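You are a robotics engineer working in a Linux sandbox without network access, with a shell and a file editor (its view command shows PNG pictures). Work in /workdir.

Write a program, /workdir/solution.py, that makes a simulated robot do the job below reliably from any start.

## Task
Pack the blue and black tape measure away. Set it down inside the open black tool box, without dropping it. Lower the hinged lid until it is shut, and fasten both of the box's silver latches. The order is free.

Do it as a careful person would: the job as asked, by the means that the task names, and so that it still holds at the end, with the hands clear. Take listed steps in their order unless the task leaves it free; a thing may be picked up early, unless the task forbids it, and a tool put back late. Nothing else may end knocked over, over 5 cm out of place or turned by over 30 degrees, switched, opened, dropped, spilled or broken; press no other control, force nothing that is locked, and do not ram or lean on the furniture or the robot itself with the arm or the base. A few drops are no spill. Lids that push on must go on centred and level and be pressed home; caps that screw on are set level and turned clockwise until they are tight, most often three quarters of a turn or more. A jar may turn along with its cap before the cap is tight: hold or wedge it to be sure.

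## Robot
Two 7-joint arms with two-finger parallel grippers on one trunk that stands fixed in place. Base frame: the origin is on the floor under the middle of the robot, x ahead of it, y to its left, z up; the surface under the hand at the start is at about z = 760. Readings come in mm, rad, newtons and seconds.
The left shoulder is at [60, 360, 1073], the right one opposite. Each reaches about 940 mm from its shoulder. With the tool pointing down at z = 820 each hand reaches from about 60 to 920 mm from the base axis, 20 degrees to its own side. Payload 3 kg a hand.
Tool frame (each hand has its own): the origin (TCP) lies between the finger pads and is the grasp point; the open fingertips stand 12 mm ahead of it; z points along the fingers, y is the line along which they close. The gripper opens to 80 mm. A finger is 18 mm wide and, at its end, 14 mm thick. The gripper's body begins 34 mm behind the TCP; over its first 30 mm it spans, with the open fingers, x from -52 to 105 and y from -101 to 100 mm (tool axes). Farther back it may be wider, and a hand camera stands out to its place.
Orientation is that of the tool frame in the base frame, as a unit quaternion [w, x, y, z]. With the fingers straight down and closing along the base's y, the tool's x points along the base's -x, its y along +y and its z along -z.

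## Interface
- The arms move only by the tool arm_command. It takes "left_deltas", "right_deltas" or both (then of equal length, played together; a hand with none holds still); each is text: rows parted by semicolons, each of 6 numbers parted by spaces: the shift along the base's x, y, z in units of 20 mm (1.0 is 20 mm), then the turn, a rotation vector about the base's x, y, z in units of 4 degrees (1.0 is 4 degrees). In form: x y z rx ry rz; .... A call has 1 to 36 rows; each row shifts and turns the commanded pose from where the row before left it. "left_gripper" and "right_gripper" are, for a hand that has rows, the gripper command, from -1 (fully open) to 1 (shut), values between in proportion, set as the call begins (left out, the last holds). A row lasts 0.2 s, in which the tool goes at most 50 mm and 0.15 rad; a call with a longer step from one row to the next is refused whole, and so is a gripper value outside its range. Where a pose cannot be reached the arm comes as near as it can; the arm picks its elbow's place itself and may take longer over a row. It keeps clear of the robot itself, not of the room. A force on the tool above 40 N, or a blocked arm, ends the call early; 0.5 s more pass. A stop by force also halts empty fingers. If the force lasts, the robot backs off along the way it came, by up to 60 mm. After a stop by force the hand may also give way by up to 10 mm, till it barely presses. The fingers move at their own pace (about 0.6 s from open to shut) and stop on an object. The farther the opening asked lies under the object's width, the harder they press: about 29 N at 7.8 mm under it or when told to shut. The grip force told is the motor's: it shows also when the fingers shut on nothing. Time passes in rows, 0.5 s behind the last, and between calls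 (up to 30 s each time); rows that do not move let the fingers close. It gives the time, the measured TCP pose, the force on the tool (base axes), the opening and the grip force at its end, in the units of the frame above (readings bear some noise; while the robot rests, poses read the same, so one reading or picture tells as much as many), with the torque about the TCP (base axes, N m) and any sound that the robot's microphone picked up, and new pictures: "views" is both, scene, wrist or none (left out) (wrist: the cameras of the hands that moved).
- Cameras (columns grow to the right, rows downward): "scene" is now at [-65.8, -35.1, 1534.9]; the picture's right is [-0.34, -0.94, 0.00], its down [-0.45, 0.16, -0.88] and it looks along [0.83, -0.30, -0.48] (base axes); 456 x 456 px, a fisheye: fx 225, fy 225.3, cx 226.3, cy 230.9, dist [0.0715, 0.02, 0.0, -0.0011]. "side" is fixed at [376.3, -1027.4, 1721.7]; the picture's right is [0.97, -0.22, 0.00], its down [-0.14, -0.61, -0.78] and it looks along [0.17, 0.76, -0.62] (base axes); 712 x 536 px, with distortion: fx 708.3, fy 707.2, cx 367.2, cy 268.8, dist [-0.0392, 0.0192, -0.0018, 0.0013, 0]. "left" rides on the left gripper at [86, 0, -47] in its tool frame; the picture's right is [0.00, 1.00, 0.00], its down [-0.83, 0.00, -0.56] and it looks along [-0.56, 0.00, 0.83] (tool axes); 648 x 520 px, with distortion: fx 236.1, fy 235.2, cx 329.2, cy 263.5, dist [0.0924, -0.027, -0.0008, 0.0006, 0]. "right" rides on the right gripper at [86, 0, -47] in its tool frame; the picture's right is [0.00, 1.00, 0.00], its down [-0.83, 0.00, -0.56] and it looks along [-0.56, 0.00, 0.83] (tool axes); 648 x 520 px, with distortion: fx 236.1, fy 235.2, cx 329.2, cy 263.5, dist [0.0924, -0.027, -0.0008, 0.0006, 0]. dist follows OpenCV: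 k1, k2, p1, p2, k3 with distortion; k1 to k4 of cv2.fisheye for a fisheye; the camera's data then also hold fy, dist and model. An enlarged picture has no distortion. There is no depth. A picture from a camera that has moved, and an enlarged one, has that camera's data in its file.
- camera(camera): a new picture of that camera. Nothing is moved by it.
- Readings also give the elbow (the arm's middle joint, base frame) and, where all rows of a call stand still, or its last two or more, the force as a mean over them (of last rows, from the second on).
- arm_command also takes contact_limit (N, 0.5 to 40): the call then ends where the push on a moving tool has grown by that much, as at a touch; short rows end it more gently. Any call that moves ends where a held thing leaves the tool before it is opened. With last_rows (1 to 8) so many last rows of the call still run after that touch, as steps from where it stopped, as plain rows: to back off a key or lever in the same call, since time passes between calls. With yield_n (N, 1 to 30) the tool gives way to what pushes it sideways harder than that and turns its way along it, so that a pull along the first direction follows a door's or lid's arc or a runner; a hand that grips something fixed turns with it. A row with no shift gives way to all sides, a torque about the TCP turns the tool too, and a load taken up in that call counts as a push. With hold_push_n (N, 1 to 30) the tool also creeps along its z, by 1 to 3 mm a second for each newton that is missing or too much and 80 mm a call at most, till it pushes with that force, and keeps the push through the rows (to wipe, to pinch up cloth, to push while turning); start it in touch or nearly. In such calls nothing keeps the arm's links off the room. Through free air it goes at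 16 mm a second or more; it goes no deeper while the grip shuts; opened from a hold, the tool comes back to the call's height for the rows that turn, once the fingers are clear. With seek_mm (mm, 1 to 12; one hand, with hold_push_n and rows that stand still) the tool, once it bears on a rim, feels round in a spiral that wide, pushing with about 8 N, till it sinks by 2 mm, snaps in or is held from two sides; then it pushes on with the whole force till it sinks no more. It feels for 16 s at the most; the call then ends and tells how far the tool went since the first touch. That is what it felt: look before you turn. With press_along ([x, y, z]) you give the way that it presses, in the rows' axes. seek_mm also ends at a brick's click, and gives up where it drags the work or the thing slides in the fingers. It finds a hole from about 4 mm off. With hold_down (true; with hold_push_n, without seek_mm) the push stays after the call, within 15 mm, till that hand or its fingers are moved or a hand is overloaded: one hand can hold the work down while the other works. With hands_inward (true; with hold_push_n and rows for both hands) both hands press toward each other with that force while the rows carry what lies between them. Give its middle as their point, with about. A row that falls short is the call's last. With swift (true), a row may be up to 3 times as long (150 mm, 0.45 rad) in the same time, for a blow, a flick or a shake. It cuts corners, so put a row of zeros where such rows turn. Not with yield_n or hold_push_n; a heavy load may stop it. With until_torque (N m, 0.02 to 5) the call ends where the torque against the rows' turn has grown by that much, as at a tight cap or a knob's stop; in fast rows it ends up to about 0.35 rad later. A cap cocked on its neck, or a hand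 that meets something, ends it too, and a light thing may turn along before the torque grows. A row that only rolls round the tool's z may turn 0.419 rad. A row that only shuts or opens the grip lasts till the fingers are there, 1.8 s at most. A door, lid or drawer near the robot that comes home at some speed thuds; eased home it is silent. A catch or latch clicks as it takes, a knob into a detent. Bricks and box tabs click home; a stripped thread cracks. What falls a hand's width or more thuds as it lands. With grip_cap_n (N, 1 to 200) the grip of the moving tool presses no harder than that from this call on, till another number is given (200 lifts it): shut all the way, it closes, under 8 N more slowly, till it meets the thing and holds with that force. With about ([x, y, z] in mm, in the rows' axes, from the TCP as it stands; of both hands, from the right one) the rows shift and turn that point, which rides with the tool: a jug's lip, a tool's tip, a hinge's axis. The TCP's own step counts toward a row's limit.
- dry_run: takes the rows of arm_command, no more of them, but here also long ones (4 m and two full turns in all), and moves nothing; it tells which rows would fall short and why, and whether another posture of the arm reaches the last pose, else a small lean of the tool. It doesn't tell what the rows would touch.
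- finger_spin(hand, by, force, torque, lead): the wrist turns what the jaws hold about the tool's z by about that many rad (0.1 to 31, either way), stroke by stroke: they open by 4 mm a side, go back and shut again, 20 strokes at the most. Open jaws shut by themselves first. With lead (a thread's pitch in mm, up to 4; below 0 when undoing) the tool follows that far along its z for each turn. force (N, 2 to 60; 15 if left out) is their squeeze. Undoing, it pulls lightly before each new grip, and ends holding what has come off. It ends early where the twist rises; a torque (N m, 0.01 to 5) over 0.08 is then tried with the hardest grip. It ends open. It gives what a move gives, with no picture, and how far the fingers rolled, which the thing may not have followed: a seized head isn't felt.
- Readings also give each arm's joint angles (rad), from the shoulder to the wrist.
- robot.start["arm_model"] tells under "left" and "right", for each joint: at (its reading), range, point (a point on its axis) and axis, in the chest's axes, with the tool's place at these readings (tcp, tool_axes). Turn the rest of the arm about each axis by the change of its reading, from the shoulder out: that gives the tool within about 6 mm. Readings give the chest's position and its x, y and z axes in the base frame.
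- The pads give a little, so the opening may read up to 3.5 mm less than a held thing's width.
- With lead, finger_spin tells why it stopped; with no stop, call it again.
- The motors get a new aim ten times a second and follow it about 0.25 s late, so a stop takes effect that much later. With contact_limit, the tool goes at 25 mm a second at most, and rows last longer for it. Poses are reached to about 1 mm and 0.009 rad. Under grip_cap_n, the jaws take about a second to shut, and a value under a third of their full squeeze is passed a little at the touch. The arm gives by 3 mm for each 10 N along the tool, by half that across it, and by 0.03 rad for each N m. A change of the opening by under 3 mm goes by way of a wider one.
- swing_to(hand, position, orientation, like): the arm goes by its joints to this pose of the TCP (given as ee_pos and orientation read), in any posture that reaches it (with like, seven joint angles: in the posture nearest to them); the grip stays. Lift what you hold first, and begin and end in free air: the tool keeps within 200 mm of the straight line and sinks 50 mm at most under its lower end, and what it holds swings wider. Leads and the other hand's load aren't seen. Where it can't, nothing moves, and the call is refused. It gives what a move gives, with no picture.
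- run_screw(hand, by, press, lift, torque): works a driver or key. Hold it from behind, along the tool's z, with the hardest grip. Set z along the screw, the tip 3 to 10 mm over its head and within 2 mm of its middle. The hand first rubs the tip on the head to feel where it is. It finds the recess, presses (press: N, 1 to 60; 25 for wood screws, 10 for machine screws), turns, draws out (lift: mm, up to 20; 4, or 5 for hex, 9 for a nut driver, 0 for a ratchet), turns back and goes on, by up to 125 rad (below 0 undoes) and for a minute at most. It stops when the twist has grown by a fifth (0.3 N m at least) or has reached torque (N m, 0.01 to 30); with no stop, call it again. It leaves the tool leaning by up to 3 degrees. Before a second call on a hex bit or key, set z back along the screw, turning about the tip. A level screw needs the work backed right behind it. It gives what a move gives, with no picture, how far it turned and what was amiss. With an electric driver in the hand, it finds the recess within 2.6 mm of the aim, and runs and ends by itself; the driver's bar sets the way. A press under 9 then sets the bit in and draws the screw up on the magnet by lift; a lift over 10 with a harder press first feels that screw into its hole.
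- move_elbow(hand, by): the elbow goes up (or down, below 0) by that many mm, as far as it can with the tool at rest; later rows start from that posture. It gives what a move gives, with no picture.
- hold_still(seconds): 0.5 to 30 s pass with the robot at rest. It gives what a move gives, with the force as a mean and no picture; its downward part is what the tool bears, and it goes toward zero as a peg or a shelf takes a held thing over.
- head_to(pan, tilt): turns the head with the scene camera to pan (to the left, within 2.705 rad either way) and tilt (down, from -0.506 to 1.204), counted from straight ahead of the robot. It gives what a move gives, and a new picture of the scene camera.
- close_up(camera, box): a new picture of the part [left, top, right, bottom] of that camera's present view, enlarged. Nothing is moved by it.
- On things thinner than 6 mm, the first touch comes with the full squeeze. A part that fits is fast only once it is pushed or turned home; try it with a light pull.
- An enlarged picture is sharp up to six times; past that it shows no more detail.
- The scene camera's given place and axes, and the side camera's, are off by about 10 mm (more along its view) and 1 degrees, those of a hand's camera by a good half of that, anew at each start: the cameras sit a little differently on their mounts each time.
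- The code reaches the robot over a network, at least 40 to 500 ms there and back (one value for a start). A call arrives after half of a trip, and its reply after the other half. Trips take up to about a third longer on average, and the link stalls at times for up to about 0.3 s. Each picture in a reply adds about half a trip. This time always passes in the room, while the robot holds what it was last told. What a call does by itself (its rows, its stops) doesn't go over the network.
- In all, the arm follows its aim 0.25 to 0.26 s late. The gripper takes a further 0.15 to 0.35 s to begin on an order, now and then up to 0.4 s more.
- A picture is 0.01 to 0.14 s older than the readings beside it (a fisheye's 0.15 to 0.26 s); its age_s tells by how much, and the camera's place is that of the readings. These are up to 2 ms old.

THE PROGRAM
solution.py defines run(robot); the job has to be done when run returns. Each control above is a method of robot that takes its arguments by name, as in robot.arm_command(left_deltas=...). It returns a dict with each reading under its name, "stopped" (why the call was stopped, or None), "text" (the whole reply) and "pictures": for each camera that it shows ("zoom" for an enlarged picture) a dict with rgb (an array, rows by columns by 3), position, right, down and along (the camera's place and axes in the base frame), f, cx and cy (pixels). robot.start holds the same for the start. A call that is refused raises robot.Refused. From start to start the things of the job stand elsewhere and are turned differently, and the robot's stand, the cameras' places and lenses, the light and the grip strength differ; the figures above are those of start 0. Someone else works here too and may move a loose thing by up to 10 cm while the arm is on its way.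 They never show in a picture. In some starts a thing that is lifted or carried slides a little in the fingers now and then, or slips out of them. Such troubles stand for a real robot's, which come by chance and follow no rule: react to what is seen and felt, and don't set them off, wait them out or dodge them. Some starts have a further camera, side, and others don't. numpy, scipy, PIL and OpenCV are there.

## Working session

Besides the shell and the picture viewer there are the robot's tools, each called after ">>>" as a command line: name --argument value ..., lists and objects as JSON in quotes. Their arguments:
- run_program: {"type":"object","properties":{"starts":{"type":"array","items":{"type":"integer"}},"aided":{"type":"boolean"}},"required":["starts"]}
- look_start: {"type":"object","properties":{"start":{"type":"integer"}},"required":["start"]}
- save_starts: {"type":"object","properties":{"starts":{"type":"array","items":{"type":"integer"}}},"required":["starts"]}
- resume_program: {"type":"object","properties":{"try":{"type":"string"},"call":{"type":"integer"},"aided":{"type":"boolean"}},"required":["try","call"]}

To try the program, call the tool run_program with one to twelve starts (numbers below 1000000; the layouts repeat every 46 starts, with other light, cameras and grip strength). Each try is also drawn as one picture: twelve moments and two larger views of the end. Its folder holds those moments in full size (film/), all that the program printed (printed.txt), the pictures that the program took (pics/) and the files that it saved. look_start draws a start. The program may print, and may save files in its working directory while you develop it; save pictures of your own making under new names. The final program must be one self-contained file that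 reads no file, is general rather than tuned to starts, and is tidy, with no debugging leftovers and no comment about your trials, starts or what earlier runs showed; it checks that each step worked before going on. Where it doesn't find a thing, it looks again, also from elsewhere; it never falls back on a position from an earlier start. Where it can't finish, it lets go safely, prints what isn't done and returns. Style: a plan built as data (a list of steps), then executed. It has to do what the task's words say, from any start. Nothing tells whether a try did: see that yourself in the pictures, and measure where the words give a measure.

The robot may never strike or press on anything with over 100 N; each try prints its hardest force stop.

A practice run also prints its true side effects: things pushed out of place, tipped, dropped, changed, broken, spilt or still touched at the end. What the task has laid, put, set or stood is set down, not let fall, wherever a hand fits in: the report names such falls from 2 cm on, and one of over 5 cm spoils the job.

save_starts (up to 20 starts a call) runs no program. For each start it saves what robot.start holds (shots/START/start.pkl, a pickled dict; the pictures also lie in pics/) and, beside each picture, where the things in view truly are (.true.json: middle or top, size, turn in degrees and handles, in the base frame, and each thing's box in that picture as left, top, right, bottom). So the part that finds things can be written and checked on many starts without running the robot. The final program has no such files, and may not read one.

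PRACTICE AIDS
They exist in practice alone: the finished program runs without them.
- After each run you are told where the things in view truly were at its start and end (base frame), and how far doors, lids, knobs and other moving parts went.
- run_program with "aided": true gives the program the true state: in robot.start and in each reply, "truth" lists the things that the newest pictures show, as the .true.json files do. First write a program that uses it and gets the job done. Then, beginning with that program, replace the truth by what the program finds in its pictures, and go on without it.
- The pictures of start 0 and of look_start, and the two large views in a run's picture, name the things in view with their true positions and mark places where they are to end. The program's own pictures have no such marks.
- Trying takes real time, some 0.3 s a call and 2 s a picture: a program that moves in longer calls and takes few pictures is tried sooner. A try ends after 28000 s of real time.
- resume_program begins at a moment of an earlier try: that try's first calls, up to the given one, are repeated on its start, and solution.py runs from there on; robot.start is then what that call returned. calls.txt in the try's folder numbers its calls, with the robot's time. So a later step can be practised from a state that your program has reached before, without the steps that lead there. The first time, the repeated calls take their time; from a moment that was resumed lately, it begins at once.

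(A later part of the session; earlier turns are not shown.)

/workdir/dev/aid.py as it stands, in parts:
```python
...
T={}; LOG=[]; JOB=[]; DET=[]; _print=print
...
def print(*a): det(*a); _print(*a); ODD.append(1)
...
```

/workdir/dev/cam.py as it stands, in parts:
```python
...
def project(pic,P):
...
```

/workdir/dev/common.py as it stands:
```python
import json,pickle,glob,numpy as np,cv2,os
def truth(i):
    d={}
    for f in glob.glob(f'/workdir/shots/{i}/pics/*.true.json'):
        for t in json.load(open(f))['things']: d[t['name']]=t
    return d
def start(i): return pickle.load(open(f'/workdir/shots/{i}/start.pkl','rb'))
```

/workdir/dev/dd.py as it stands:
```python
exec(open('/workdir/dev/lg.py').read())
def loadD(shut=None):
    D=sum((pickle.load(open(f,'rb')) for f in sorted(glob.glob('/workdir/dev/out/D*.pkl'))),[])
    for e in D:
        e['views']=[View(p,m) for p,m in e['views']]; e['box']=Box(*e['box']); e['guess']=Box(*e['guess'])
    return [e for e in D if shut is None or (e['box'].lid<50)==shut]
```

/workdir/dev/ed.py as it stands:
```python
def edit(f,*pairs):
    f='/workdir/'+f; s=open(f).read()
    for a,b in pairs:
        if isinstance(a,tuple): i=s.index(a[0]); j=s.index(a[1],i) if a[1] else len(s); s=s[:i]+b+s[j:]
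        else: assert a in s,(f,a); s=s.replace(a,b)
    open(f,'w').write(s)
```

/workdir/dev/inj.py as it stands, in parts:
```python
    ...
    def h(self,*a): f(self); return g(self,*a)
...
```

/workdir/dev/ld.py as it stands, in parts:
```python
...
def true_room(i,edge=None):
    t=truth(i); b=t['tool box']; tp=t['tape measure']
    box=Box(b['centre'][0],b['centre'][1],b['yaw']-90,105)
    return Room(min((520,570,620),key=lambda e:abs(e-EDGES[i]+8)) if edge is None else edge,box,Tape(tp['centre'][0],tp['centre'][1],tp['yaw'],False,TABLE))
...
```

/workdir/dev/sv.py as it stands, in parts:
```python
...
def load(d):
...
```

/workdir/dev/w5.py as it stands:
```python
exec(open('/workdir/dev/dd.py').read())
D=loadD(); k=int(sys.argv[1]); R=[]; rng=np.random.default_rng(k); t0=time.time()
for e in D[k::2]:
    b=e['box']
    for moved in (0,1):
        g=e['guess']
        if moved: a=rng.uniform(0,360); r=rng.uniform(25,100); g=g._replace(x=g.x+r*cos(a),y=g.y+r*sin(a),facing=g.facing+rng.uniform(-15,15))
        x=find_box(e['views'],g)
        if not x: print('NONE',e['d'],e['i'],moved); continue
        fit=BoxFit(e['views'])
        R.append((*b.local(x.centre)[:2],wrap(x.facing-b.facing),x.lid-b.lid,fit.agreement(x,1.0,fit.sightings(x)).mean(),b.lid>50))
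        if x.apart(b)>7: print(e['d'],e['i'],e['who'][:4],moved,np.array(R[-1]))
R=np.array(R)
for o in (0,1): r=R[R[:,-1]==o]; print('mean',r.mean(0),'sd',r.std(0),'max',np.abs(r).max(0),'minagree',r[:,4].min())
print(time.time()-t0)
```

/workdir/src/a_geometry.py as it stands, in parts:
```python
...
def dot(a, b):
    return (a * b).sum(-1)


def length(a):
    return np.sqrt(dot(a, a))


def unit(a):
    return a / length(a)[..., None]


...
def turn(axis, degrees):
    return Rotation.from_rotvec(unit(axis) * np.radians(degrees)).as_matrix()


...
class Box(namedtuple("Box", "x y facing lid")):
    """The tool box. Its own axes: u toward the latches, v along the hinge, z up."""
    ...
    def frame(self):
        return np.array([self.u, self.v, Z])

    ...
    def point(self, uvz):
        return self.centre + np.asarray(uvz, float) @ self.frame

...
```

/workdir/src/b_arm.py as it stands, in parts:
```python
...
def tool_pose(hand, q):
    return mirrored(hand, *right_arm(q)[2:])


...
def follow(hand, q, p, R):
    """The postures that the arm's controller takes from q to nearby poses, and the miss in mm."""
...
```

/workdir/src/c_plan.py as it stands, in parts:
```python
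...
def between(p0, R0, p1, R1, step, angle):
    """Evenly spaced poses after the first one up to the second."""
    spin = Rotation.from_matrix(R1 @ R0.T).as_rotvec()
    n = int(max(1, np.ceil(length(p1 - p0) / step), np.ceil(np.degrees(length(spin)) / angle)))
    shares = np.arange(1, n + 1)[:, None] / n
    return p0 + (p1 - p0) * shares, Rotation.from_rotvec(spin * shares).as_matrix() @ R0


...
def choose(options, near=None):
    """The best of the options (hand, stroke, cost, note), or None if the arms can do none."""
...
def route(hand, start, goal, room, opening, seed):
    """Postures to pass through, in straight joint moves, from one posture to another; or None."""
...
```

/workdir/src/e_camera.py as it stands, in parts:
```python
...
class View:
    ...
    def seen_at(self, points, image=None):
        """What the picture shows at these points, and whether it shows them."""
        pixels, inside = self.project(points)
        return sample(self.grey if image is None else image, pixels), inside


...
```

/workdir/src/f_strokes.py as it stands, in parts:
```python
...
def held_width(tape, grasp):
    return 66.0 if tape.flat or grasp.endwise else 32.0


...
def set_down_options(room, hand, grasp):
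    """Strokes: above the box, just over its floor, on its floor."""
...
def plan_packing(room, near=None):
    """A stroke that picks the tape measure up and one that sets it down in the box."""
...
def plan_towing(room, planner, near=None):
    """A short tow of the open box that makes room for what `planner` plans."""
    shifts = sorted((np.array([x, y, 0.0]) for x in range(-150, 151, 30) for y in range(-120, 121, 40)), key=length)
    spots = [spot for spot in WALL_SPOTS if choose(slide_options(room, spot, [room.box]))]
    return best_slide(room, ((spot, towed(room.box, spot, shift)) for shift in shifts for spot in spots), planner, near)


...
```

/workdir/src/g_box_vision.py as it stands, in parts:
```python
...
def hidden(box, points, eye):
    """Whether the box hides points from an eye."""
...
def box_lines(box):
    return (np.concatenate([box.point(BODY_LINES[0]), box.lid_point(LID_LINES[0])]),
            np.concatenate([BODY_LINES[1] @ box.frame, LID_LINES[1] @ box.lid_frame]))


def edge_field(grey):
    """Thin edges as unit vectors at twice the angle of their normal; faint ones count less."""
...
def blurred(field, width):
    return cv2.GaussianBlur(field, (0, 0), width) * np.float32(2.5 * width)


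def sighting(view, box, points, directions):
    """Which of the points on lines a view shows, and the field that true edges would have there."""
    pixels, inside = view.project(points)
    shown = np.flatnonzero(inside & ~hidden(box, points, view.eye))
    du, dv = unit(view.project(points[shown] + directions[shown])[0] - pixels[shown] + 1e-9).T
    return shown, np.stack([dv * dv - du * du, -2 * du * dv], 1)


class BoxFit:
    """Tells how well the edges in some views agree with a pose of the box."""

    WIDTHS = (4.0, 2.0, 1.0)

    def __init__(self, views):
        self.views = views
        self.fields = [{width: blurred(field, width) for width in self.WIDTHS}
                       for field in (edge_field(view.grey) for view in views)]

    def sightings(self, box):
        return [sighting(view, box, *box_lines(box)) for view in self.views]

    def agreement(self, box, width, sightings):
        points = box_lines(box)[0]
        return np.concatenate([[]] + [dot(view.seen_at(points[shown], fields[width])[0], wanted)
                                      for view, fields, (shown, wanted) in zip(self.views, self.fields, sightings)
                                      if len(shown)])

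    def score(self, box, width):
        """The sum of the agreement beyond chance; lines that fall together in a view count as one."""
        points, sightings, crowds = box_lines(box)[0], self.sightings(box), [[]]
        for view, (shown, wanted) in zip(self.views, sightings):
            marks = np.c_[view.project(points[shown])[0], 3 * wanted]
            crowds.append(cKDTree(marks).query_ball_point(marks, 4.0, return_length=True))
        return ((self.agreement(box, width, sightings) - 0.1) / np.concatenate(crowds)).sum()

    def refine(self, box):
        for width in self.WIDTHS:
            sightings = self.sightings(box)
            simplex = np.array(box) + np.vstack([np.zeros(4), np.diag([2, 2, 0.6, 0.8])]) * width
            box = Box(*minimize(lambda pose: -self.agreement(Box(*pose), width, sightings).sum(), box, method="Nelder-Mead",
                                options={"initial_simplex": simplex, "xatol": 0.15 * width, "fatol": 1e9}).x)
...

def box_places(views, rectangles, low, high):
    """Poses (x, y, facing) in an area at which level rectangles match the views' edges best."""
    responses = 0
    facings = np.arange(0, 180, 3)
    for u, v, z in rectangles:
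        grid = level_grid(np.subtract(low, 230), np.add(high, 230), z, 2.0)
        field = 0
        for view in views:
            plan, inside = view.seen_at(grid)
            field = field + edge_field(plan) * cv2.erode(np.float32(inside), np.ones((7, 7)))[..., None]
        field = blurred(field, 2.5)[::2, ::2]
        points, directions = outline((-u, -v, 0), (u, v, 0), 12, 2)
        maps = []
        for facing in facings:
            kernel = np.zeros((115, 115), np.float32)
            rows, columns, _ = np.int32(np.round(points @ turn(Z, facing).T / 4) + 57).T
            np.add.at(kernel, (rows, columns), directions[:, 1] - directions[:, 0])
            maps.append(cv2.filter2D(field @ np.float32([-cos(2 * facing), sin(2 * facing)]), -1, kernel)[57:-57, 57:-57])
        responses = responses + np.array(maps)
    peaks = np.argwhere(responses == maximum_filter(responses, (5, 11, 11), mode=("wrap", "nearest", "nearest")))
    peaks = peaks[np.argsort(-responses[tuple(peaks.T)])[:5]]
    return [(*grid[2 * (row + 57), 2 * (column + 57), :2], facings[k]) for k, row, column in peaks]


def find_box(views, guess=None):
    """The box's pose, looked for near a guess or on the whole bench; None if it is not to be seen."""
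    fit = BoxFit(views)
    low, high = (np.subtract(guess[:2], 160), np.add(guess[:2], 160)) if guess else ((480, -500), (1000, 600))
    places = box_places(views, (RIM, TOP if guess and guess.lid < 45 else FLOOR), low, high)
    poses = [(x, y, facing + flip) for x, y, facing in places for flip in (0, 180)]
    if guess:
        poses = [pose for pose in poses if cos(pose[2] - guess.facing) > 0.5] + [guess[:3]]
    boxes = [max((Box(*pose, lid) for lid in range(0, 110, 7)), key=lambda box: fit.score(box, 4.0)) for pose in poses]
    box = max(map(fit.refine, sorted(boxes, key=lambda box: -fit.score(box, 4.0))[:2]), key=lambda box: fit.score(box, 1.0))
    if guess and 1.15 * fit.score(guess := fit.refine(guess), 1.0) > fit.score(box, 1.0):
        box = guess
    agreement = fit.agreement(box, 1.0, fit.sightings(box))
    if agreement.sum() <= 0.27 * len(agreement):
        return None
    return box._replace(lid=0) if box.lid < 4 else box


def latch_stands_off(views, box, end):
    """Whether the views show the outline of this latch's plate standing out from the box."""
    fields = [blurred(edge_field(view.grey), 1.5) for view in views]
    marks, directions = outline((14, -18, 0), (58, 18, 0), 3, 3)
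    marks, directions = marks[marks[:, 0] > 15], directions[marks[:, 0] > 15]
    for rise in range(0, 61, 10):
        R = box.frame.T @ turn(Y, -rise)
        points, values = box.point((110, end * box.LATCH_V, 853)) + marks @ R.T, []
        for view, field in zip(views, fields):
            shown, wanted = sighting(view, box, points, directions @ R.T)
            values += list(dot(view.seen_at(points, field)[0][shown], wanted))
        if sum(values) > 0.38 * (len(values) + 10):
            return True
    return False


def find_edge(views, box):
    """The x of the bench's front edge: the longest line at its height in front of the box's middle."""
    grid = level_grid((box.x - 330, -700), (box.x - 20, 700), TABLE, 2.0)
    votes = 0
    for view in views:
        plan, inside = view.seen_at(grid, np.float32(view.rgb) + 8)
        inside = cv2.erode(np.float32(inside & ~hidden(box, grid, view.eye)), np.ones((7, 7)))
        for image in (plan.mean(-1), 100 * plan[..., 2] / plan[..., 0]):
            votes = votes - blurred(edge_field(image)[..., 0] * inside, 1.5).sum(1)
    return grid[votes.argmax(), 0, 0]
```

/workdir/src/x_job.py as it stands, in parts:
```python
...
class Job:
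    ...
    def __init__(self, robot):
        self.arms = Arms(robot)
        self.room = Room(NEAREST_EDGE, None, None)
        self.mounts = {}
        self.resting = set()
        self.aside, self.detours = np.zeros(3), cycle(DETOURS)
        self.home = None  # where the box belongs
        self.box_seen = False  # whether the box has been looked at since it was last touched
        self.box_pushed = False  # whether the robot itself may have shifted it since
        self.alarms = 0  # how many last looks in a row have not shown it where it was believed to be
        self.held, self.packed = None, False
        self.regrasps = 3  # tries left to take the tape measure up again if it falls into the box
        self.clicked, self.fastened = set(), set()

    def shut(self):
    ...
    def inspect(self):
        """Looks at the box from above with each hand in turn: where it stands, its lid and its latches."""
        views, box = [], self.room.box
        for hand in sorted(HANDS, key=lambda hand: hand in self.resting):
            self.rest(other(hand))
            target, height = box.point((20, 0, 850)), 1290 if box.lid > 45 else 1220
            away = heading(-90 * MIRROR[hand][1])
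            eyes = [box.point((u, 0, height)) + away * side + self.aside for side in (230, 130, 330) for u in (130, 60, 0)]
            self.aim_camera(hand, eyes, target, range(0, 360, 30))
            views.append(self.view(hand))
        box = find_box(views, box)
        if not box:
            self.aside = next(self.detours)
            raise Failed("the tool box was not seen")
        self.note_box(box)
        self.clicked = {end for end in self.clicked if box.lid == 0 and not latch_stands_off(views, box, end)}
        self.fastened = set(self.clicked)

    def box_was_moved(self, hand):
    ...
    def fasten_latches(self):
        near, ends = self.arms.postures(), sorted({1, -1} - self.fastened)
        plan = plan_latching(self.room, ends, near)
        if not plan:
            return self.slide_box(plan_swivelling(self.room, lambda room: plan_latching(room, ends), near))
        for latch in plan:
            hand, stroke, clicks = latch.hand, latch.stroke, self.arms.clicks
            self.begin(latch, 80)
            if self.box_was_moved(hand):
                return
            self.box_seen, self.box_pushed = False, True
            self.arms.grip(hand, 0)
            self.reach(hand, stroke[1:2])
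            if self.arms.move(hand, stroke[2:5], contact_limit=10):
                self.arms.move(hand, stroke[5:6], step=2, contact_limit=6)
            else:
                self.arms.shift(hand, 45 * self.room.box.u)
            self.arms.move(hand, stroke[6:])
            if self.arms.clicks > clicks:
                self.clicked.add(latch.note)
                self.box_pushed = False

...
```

```bash
cd /workdir && python3 - <<'EOF'
exec(open('/workdir/dev/ed.py').read())
edit('src/g_box_vision.py',
(("def sighting(view","def box_places"),'''def sighting(view, box, points, directions):
    """Which of the points on lines a view shows, and the field that true edges would have there."""
    pixels, inside = view.project(points)
    shown = np.flatnonzero(inside & ~hidden(box, points, view.eye))
    du, dv = unit(view.project(points[shown] + directions[shown])[0] - pixels[shown] + 1e-9).T
    return shown, np.stack([dv * dv - du * du, -2 * du * dv], 1)


class BoxFit:
    """Tells how well the edges in some views agree with a pose of the box."""

    WIDTHS = (4.0, 2.0, 1.0)

    def __init__(self, views):
        self.views = views
        self.fields = [{width: blurred(field, width) for width in self.WIDTHS}
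                       for field in (edge_field(view.grey) for view in views)]

    def sightings(self, box):
        """The sighting of the box's lines in each view, and weights that make lines that fall together count as one."""
        points, directions = box_lines(box)
        sightings, crowds = [sighting(view, box, points, directions) for view in self.views], []
        for view, (shown, wanted) in zip(self.views, sightings):
            marks = np.c_[view.project(points[shown])[0], 3 * wanted]
            crowds.append(cKDTree(marks).query_ball_point(marks, 4.0, return_length=True))
        return sightings, 1 / np.concatenate(crowds)

    def agreement(self, box, width, sightings):
        points = box_lines(box)[0]
        return np.concatenate([dot(view.seen_at(points, fields[width])[0][shown], wanted)
                               for view, fields, (shown, wanted) in zip(self.views, self.fields, sightings)])

    def score(self, box, width, chance=0.1):
        sightings, weights = self.sightings(box)
        return (self.agreement(box, width, sightings) - chance) @ weights

    def refine(self, box, widths=WIDTHS):
        for width in widths:
            sightings, weights = self.sightings(box)
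            weights = weights ** min(width / 2, 1)
            simplex = np.array(box) + np.vstack([np.zeros(4), np.diag([2, 2, 0.6, 0.8])]) * width
            box = Box(*minimize(lambda pose: -self.agreement(Box(*pose), width, sightings) @ weights, box,
                                method="Nelder-Mead", options={"initial_simplex": simplex, "xatol": 0.15 * width, "fatol": 1e9}).x)
        return box


'''),
("fit.refine(guess), 1.0)","fit.refine(guess, (2.0, 1.0)), 1.0)"),
('''    agreement = fit.agreement(box, 1.0, fit.sightings(box))
    if agreement.sum() <= 0.27 * len(agreement):
''','''    if fit.score(box, 1.0, chance=0.27) <= 0:
'''),
(("def latch_stands_off","def find_edge"),'''def latch_stands_off(views, box, end):
    """Whether the views show the long sides of this latch's plate standing out from the box."""
    fields = [blurred(edge_field(view.grey), 1.5) for view in views]
    marks = np.array([(out, side, 0) for out in range(17, 56, 3) for side in (-18, 18)])
    for rise in range(0, 61, 10):
        R = box.frame.T @ turn(Y, -rise)
        points, values = box.point((110, end * box.LATCH_V, 853)) + marks @ R.T, []
        for view, field in zip(views, fields):
            shown, wanted = sighting(view, box, points, np.tile(R[:, 0], (len(marks), 1)))
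            values += list(dot(view.seen_at(points, field)[0][shown], wanted))
        if sum(values) > 0.3 * (len(values) + 8):
            return True
    return False


'''))
edit('src/x_job.py',
("        self.clicked, self.fastened = set(), set()\n","        self.clicked = Counter()  # for each latch, the strokes from the one at which it clicked\n        self.fastened = set()\n"),
('''        self.clicked = {end for end in self.clicked if box.lid == 0 and not latch_stands_off(views, box, end)}
        self.fastened = set(self.clicked)
''','''        self.fastened = {end for end, strokes in self.clicked.items()
                         if box.lid == 0 and (strokes > 2 or not latch_stands_off(views, box, end))}
'''),
('''            if self.arms.clicks > clicks:
                self.clicked.add(latch.note)
''','''            if self.arms.clicks > clicks or self.clicked[latch.note]:
                self.clicked[latch.note] += 1
'''))
edit('dev/w5.py',("fit.agreement(x,1.0,fit.sightings(x)).mean()","fit.score(x,1.0,0)/fit.sightings(x)[1].sum()"))
EOF
(OMP_NUM_THREADS=1 python3 dev/w5.py 0 > dev/out/m.txt 2>&1 &  OMP_NUM_THREADS=1 python3 dev/w5.py 1 > dev/out/md.txt 2>&1; wait); cat dev/out/m.txt dev/out/md.txt
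```

```text
029_start101 10 box_ 1 [ 3.12 -2.5   1.28  0.    0.44  0.  ]
029_start97 8 box_ 0 [ 1.86 -2.82  1.14  0.    0.41  0.  ]
029_start97 8 box_ 1 [ 2.56 -3.33  1.34  0.    0.41  0.  ]
033_start111 12 box_ 1 [ 2.32  3.34 -1.39 -0.84  0.56  1.  ]
033_start124 23 box_ 0 [ 2.82 -2.79  0.96  0.    0.44  0.  ]
033_start130 16 box_ 0 [-3.68  7.97  0.86 -0.1   0.51  1.  ]
033_start130 16 box_ 1 [-37.    -5.    -6.42  -3.84   0.28   1.  ]
mean [ 0.79 -0.58  0.01  0.    0.49  0.  ] sd [1.86 1.22 0.44 0.   0.09 0.  ] max [4.26 3.67 1.34 0.   0.65 0.  ] minagree 0.2641138869099862
mean [-0.26 -0.15 -0.12 -0.02  0.61  1.  ] sd [5.12 1.8  0.99 2.49 0.08 0.  ] max [37.    7.97  6.42  9.71  0.74  1.  ] minagree 0.27551132007550555
453.9006223678589
026_start94 9 box_ 1 [ 2.72 45.41 -0.09 14.36  0.31  0.  ]
029_start101 9 box_ 1 [ 3.84  0.77 -0.89  0.    0.49  0.  ]
029_start97 5 box_ 0 [ 3.53 -3.4   1.68  0.05  0.54  1.  ]
029_start97 5 box_ 1 [ 2.89 -2.43  1.68 -0.41  0.53  1.  ]
033_start97 25 box_ 0 [ 5.11 -0.91  1.03  0.    0.31  0.  ]
033_start97 25 box_ 1 [ 4.89 -0.49  0.79  0.    0.28  0.  ]
032_start97 9 box_ 0 [ 2.58 -2.33  1.29  0.39  0.52  1.  ]
032_start97 9 box_ 1 [1.88 2.36 1.32 0.18 0.51 1.  ]
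033_start124 22 box_ 0 [ 3.31 -2.4   1.33  0.    0.42  0.  ]
033_start130 14 box_ 1 [-38.31   0.31  -6.41   1.     0.32   1.  ]
mean [ 0.36 -0.37  0.02  0.22  0.49  0.  ] sd [2.16 4.33 0.38 1.7  0.08 0.  ] max [ 5.11 45.41  1.33 14.36  0.64  0.  ] minagree 0.28382960067774715
mean [-0.23  0.34 -0.04  0.06  0.62  1.  ] sd [5.4  1.83 1.   1.44 0.08 0.  ] max [38.31  4.92  6.41  8.29  0.79  1.  ] minagree 0.32004514928058614
444.1431682109833
```

```bash
cd /workdir && for d in runs/029_* runs/03[01]_*; do grep "cl=3 " $d/detail.txt | tail -1 | sed 's/.*arm . \[ *[-0-9.]* *[-0-9.]* *\([-0-9.]*\)\].*op \([0-9.]*\).*/\1:\2/' | tr '\n' ' '; done; echo; cat > dev/w11.py <<'EOF'
import glob,re,sys
exec(open('/workdir/dev/ld.py').read())
for d in sorted(glob.glob('/workdir/runs/03[01]_*')):
    L=open(d+'/calls.txt').read().split('\n')
    if d.endswith('110'): print('\n'.join(l[:260] for l in L[70:82]))
    break
EOF
python3 dev/w11.py; sed -n '/pick_up/,/lower_lid/p' runs/031_start124/detail.txt | cut -c1-150
```

```text
805.4:31.8 804.9:31.9 805.6:31.9    #90 195 arm r [655.9 120.7 805. ] F[ 0.2 -0.2 -2.1] op 31.6 cl=3 stopped in row 17 (right hand): the force on the tool changed by as much as was asked; the commanded pose now lies on th  806.5:32.0 804.8:31.7 804.3:32.1 802.6:72.0 805.5:31.8 804.4:31.9 805.4:31.8 804.6:32.2 806.3:32.3    #65 145 arm r [711.5   6.4 805. ] F[-1.5 -0.3 -2. ] op 32.0 cl=3 stopped in row 17 (right hand): the force on the tool changed by as much as was asked; the commanded pose now lies on th  804.9:32.0 804.8:31.7 805.2:32.2    #92 203 arm r [632.4  97.1 804. ] F[ 0.1  0.5 -2.9] op 32.1 cl=3 stopped in row 18 (right hand): the force on the tool changed by as much as was asked; the commanded pose now lies on th  803.5:31.6 805.5:32.1 804.2:32.0 804.2:31.8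 804.9:31.9 804.1:31.9 805.3:32.0 804.7:31.8 803.7:31.9 805.4:32.0 801.9:71.8 805.5:31.8 805.3:32.0 804.9:32.2 805.9:32.1    #89 203 arm r [655.5  74.7 805. ] F[-0.6  0.1 -3. ] op 31.9 cl=3 stopped in row 17 (right hand): the force on the tool changed by as much as was asked; the commanded pose now lies on th  803.6:32.0 805.6:31.8 
71 169.3 s swing_to
72 171.2 s swing_to
73 172.6 s hold_still
74 173.0 s camera
75 182.8 s swing_to
76 185.4 s swing_to
77 187.3 s swing_to
78 189.2 s swing_to
79 191.0 s swing_to
80 192.9 s swing_to
81 194.4 s hold_still
82 194.8 s camera
* pick_up_tape #48 77.7
* begin #48 77.7 ('right', 157, '[ 0 15  1]')
 see tape 2 [ 776.9 -197.7  239.2    0.   760. ] err  
   #53 119 arm r [ 776.4 -199.3  800.6] F[ 0.3 -0.4 -0.2] op 79.8 cl=6  
   #54 121 arm r [ 776.2 -198.9  800.4] F[ 1.1 -0.2 -0.2] op 32.0 cl=  
   #55 124 arm r [ 776.1 -199.5  960.7] F[ 0.8 -0.3 -3.4] op 31.8 cl=  
* pack_tape #55 123.6
* begin #55 123.6 ('right', 120, '[726.5  91.5 392.4   0.  767. ]')
 see box 3 box_was_moved [724.6 178.8 167.3 115.4] err  
   #65 147 arm r [724.7  90.1 834.2] F[-0.4  0.6 -2.5] op 31.8 cl=6  
   #66 152 arm r [725.   90.5 804.7] F[ 1.6  0.6 -2.5] op 31.8 cl=3 stopped in row 18 (right hand): the force on the tool changed by as much as was as
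   #67 153 arm r [725.1  90.5 804.7] F[0.8 0.  0.1] op 55.9 cl=  
   #68 157 arm r [724.6  89.8 961.9] F[-0.2 -0.2  0. ] op 55.9 cl=  
 see tape 4 [725.5  92.  212.6   0.  767. ] err  
* lower_lid #70 158.1
```

```bash
cd /workdir && cat > dev/p2.py <<'EOF'
exec(open('/workdir/dev/ld.py').read())
for i in map(int,sys.argv[1:]):
    t=time.time(); room=true_room(i); 
    f=f'/workdir/dev/out/room{i}.pkl'
    import pickle,os
    if os.path.exists(f): room=room._replace(box=Box(*pickle.load(open(f,'rb'))))
    pl=plan_packing(room)
    if not pl:
        c=plan_towing(room,plan_packing); room=room._replace(box=c.note[1]); pickle.dump(tuple(room.box),open(f,'wb')); pl=plan_packing(room)
    pick=pl[0]; h=pick.hand; q=pick.posture[None]
    for a,b in zip(pick.stroke,pick.stroke[1:]):
        for p,R in zip(*between(a.p,a.R,b.p,b.R,30,10)): q,_=follow(h,q,p[None],R[None])
    q=q[0]; put=choose(set_down_options(room,h,pick.note),{h:q}); bare=room._replace(tape=None)
    w=held_width(room.tape,pick.note)
    for seed in range(6):
        c=route(h,q,put.posture,bare,w if w<40 else 72,seed)
        if c: break
    Q=np.concatenate([np.linspace(a,b,20) for a,b in zip([q]+c,c)]); P,R=tool_pose(h,Q)
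    up=R@(R[0].T@Z); tilt=np.degrees(np.arccos(up[:,2].clip(-1,1)))
    print(i,h[0],tuple(map(int,pick.note)),'legs',len(c),'tilt',round(tilt.max()),'z',round(P[:,2].max()),'edge',round(P[:,0].min()-room.edge),'far',round(P[:,0].max()-room.edge),'dq',np.abs(put.posture-q).max().round(1),'len',round(length(np.diff(P,axis=0)).sum()),round(length(P[0]-P[-1])),flush=True)
EOF
(OMP_NUM_THREADS=1 python3 dev/p2.py $(seq 0 2 45) > dev/out/m.txt 2>&1 &  OMP_NUM_THREADS=1 python3 dev/p2.py $(seq 1 2 45) > dev/out/md.txt 2>&1; wait); sort -n dev/out/m.txt dev/out/md.txt
```

```text
Still running in the background as job /tmp/bash_jobs.1000/f31686923780 (pid 3650).
```

```bash
cat /tmp/bash_jobs.1000/f31686923780/stdout
```

```text
0 r (0, 15, 1) legs 3 tilt 34 z 1261 edge 40 far 215 dq 1.9 len 1316 398
1 r (0, 30, 1) legs 3 tilt 41 z 1177 edge 100 far 305 dq 3.5 len 1103 488
2 l (0, 0, 1) legs 3 tilt 41 z 1346 edge 100 far 170 dq 0.9 len 971 378
3 r (0, 30, 1) legs 3 tilt 61 z 1548 edge 76 far 310 dq 1.9 len 1441 275
4 r (0, 15, 1) legs 3 tilt 39 z 1449 edge 72 far 160 dq 2.1 len 1418 535
5 r (0, 15, 1) legs 3 tilt 41 z 1380 edge 64 far 244 dq 0.9 len 1380 364
6 r (0, 0, 1) legs 3 tilt 20 z 1169 edge 21 far 185 dq 0.4 len 882 330
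7 r (0, 30, 1) legs 3 tilt 42 z 1474 edge 34 far 174 dq 0.5 len 1359 337
8 r (0, 15, -1) legs 3 tilt 55 z 1342 edge 76 far 207 dq 2.7 len 1209 488
9 r (0, 0, 1) legs 3 tilt 30 z 1413 edge 46 far 132 dq 1.9 len 1109 446
10 r (1, 30, 1) legs 3 tilt 34 z 1075 edge 71 far 240 dq 2.6 len 855 477
11 r (0, 0, 1) legs 3 tilt 24 z 1230 edge 130 far 202 dq 0.8 len 718 284
12 r (0, 30, 1) legs 3 tilt 33 z 1278 edge 83 far 240 dq 1.1 len 834 407
13 r (0, 0, 1) legs 3 tilt 31 z 1147 edge -68 far 134 dq 0.9 len 1106 284
14 r (0, 30, -1) legs 3 tilt 66 z 1388 edge 83 far 238 dq 3.5 len 1137 489
15 r (0, 30, -1) legs 3 tilt 40 z 1214 edge 74 far 266 dq 2.1 len 834 372
16 r (1, 15, 1) legs 1 tilt 1 z 970 edge 35 far 80 dq 0.8 len 211 208
17 r (1, 15, 1) legs 3 tilt 51 z 1530 edge 58 far 255 dq 1.1 len 1300 277
18 r (0, 30, 1) legs 3 tilt 27 z 1239 edge 62 far 162 dq 0.9 len 916 372
19 r (0, 0, 1) legs 3 tilt 29 z 1411 edge 121 far 218 dq 0.8 len 1085 349
20 r (0, 0, 1) legs 3 tilt 70 z 1550 edge -129 far 233 dq 1.0 len 2086 362
21 r (0, 30, -1) legs 3 tilt 52 z 1281 edge 90 far 276 dq 2.6 len 1045 495
22 r (0, 15, 1) legs 3 tilt 47 z 1373 edge -395 far 191 dq 2.3 len 2242 284
23 r (0, 30, 1) legs 3 tilt 40 z 1464 edge 67 far 206 dq 0.8 len 1274 457
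24 r (0, 30, -1) legs 3 tilt 112 z 1796 edge -146 far 286 dq 5.0 len 2379 242
25 l (0, 30, 1) legs 3 tilt 24 z 1364 edge -20 far 222 dq 2.4 len 1747 467
26 r (0, 30, 1) legs 3 tilt 37 z 1399 edge 61 far 256 dq 2.1 len 1246 697
27 r (0, 30, 1) legs 1 tilt 1 z 966 edge 78 far 129 dq 0.8 len 279 271
28 r (0, 30, 1) legs 3 tilt 31 z 1397 edge 71 far 282 dq 2.7 len 1064 505
29 r (0, 30, -1) legs 1 tilt 1 z 965 edge 45 far 101 dq 0.7 len 340 333
30 r (0, 30, -1) legs 3 tilt 51 z 1268 edge 47 far 235 dq 2.9 len 940 633
31 r (0, 30, 1) legs 3 tilt 48 z 1297 edge 61 far 236 dq 3.6 len 946 452
32 r (0, 15, 1) legs 3 tilt 86 z 1433 edge 168 far 310 dq 1.5 len 1676 309
33 r (0, 30, 1) legs 3 tilt 39 z 1409 edge 70 far 285 dq 2.2 len 1358 484
34 r (0, 30, 1) legs 3 tilt 88 z 1531 edge 89 far 234 dq 1.8 len 1392 210
35 r (1, 15, 1) legs 3 tilt 21 z 1041 edge -35 far 171 dq 0.7 len 685 221
36 r (0, 0, 1) legs 3 tilt 61 z 1378 edge 84 far 164 dq 1.3 len 1192 555
37 r (0, 15, -1) legs 3 tilt 25 z 1299 edge 95 far 173 dq 1.4 len 892 235
38 r (0, 30, -1) legs 3 tilt 39 z 1383 edge 66 far 167 dq 0.6 len 1245 336
39 r (0, 15, 1) legs 3 tilt 51 z 1487 edge -147 far 250 dq 1.8 len 2584 341
40 r (0, 30, -1) legs 3 tilt 14 z 1324 edge 95 far 269 dq 0.8 len 1186 401
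41 r (0, 30, 1) legs 3 tilt 28 z 1301 edge 82 far 212 dq 0.7 len 792 349
42 r (0, 15, 1) legs 3 tilt 23 z 1321 edge -419 far 230 dq 1.2 len 2334 300
43 r (0, 0, -1) legs 3 tilt 49 z 1415 edge 81 far 199 dq 0.7 len 1632 220
44 r (0, 30, 1) legs 3 tilt 41 z 1229 edge 33 far 181 dq 3.0 len 1396 351
45 r (1, 15, 1) legs 3 tilt 26 z 1079 edge 61 far 248 dq 2.4 len 899 330
```

```bash
cd /workdir && ls && wc -l src/*.py && cat dev/mk.py && cat src/c_plan.py
```

```text
dev
pics
runs
shots
solution.py
src
start0
  191 src/a_geometry.py
  131 src/b_arm.py
   82 src/c_plan.py
   84 src/d_robot.py
  108 src/e_camera.py
  256 src/f_strokes.py
  175 src/g_box_vision.py
  114 src/h_tape_vision.py
  361 src/x_job.py
 1502 total
import sys,glob
s=''.join(open(f).read().rstrip('\n')+'\n\n\n' for f in sorted(glob.glob('/workdir/src/[a-y]_*.py'))).rstrip('\n')+'\n'
if sys.argv[1:]!=['final']: s+=open('/workdir/dev/aid.py').read()
if len(sys.argv)>2: s+='\nMODES='+repr(sys.argv[2].split(','))+'\n'+open('/workdir/dev/inj.py').read()
open('/workdir/solution.py','w').write(s)
# ---------------------------------------------------------------- stroke planning

# A stroke is a list of points. `opening` is None where the fingers are meant to touch something;
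# `room` is the room as it will be at that moment.
Point = namedtuple("Point", "p R opening room")
Choice = namedtuple("Choice", "score hand stroke posture note")
HAND_GAP, ARM_GAP = 6.0, 14.0


def between(p0, R0, p1, R1, step, angle):
    """Evenly spaced poses after the first one up to the second."""
    spin = Rotation.from_matrix(R1 @ R0.T).as_rotvec()
    n = int(max(1, np.ceil(length(p1 - p0) / step), np.ceil(np.degrees(length(spin)) / angle)))
    shares = np.arange(1, n + 1)[:, None] / n
    return p0 + (p1 - p0) * shares, Rotation.from_rotvec(spin * shares).as_matrix() @ R0


def rate(hand, stroke, near=None):
    """Plays a stroke on the arm model. Gives the score and first posture of the best way, if any."""
    for point in (stroke[-1], stroke[0]):
        q = postures(hand, point.p, point.R, 20)
        if not len(q) or clearance(point.room, arm_balls(hand, q)).max() < ARM_GAP:
            return None
    gap, legs = np.inf, []
    for before, point in zip(stroke[:1] + stroke, stroke):
        legs.append(between(before.p, before.R, point.p, point.R, 35, 12))
        gap = min(gap, clearance(point.room, hand_balls(hand, *legs[-1], point.opening)).min())
        if gap < HAND_GAP:
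            return None
    begin, arm_gap, ease = q, np.full(len(q), 60.0), np.full(len(q), 0.4)
    for point, leg in zip(stroke, legs):
        for p, R in zip(*leg):
            q, miss = follow(hand, q, p[None], R[None])
            arm_gap = np.minimum(arm_gap, clearance(point.room, arm_balls(hand, q)))
            ease = np.minimum(ease, joint_room(q))
            good = (miss < 1) & (arm_gap > ARM_GAP) & (ease > 0.08)
            if not good.any():
                return None
            q, begin, arm_gap, ease = q[good], begin[good], arm_gap[good], ease[good]
    elbow_height = right_arm(begin)[1][:, 3, 2] - SHOULDER[2]
    score = (2 * min(gap, 20) + 8 * np.sqrt(arm_gap) + 80 * np.sqrt(ease) + np.minimum(elbow_height, 150) / 15
             - 2 * np.abs(begin[:, [0, 2, 4]]).sum(1))
    if near:
        score -= 2 * length(begin - near[hand])
    best = score.argmax()
    return score[best], begin[best]


def choose(options, near=None):
    """The best of the options (hand, stroke, cost, note), or None if the arms can do none."""
    best = None
    for hand, stroke, cost, note in options:
        rating = rate(hand, stroke, near)
        if rating and (best is None or rating[0] - cost > best.score):
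            best = Choice(rating[0] - cost, hand, stroke, rating[1], note)
    return best


def route(hand, start, goal, room, opening, seed):
    """Postures to pass through, in straight joint moves, from one posture to another; or None."""
    def gaps(corners):
        shares = np.linspace(0, 1, 14)[:, None]
        q = corners[:, :-1, None] * (1 - shares) + corners[:, 1:, None] * shares
        return body_clearance(room, hand, q.reshape(-1, 7), opening).reshape(len(corners), -1)

    rng = np.random.default_rng(seed)
    corners = np.linspace(start, goal, 4)
    direct = gaps(corners[None])[0]
    ends = min(direct[0], direct[-1])
    if seed == 0 and direct.min() >= min(45, ends - 1):
        return [goal]
    corners[1:3] += 0.3 * min(seed, 2) * rng.normal(size=(2, 7))
    for spread in (0.5, 0.4, 0.3, 0.2, 0.12):
        tries = np.tile(corners, (70, 1, 1))
        tries[1:, 1:3] += spread * rng.normal(size=(69, 2, 7))
        tries[:, 1:3] = np.clip(tries[:, 1:3], JOINT_LOW + 0.1, JOINT_HIGH - 0.1)
        gap = gaps(tries)
        best = ((np.maximum(55 - gap, 0) ** 2).mean(1) / 20 + length(np.diff(tries, axis=1)).sum(1)).argmin()
        corners = tries[best]
    return list(corners[1:]) if gap[best].min() >= min(20, ends - 4) else None
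```

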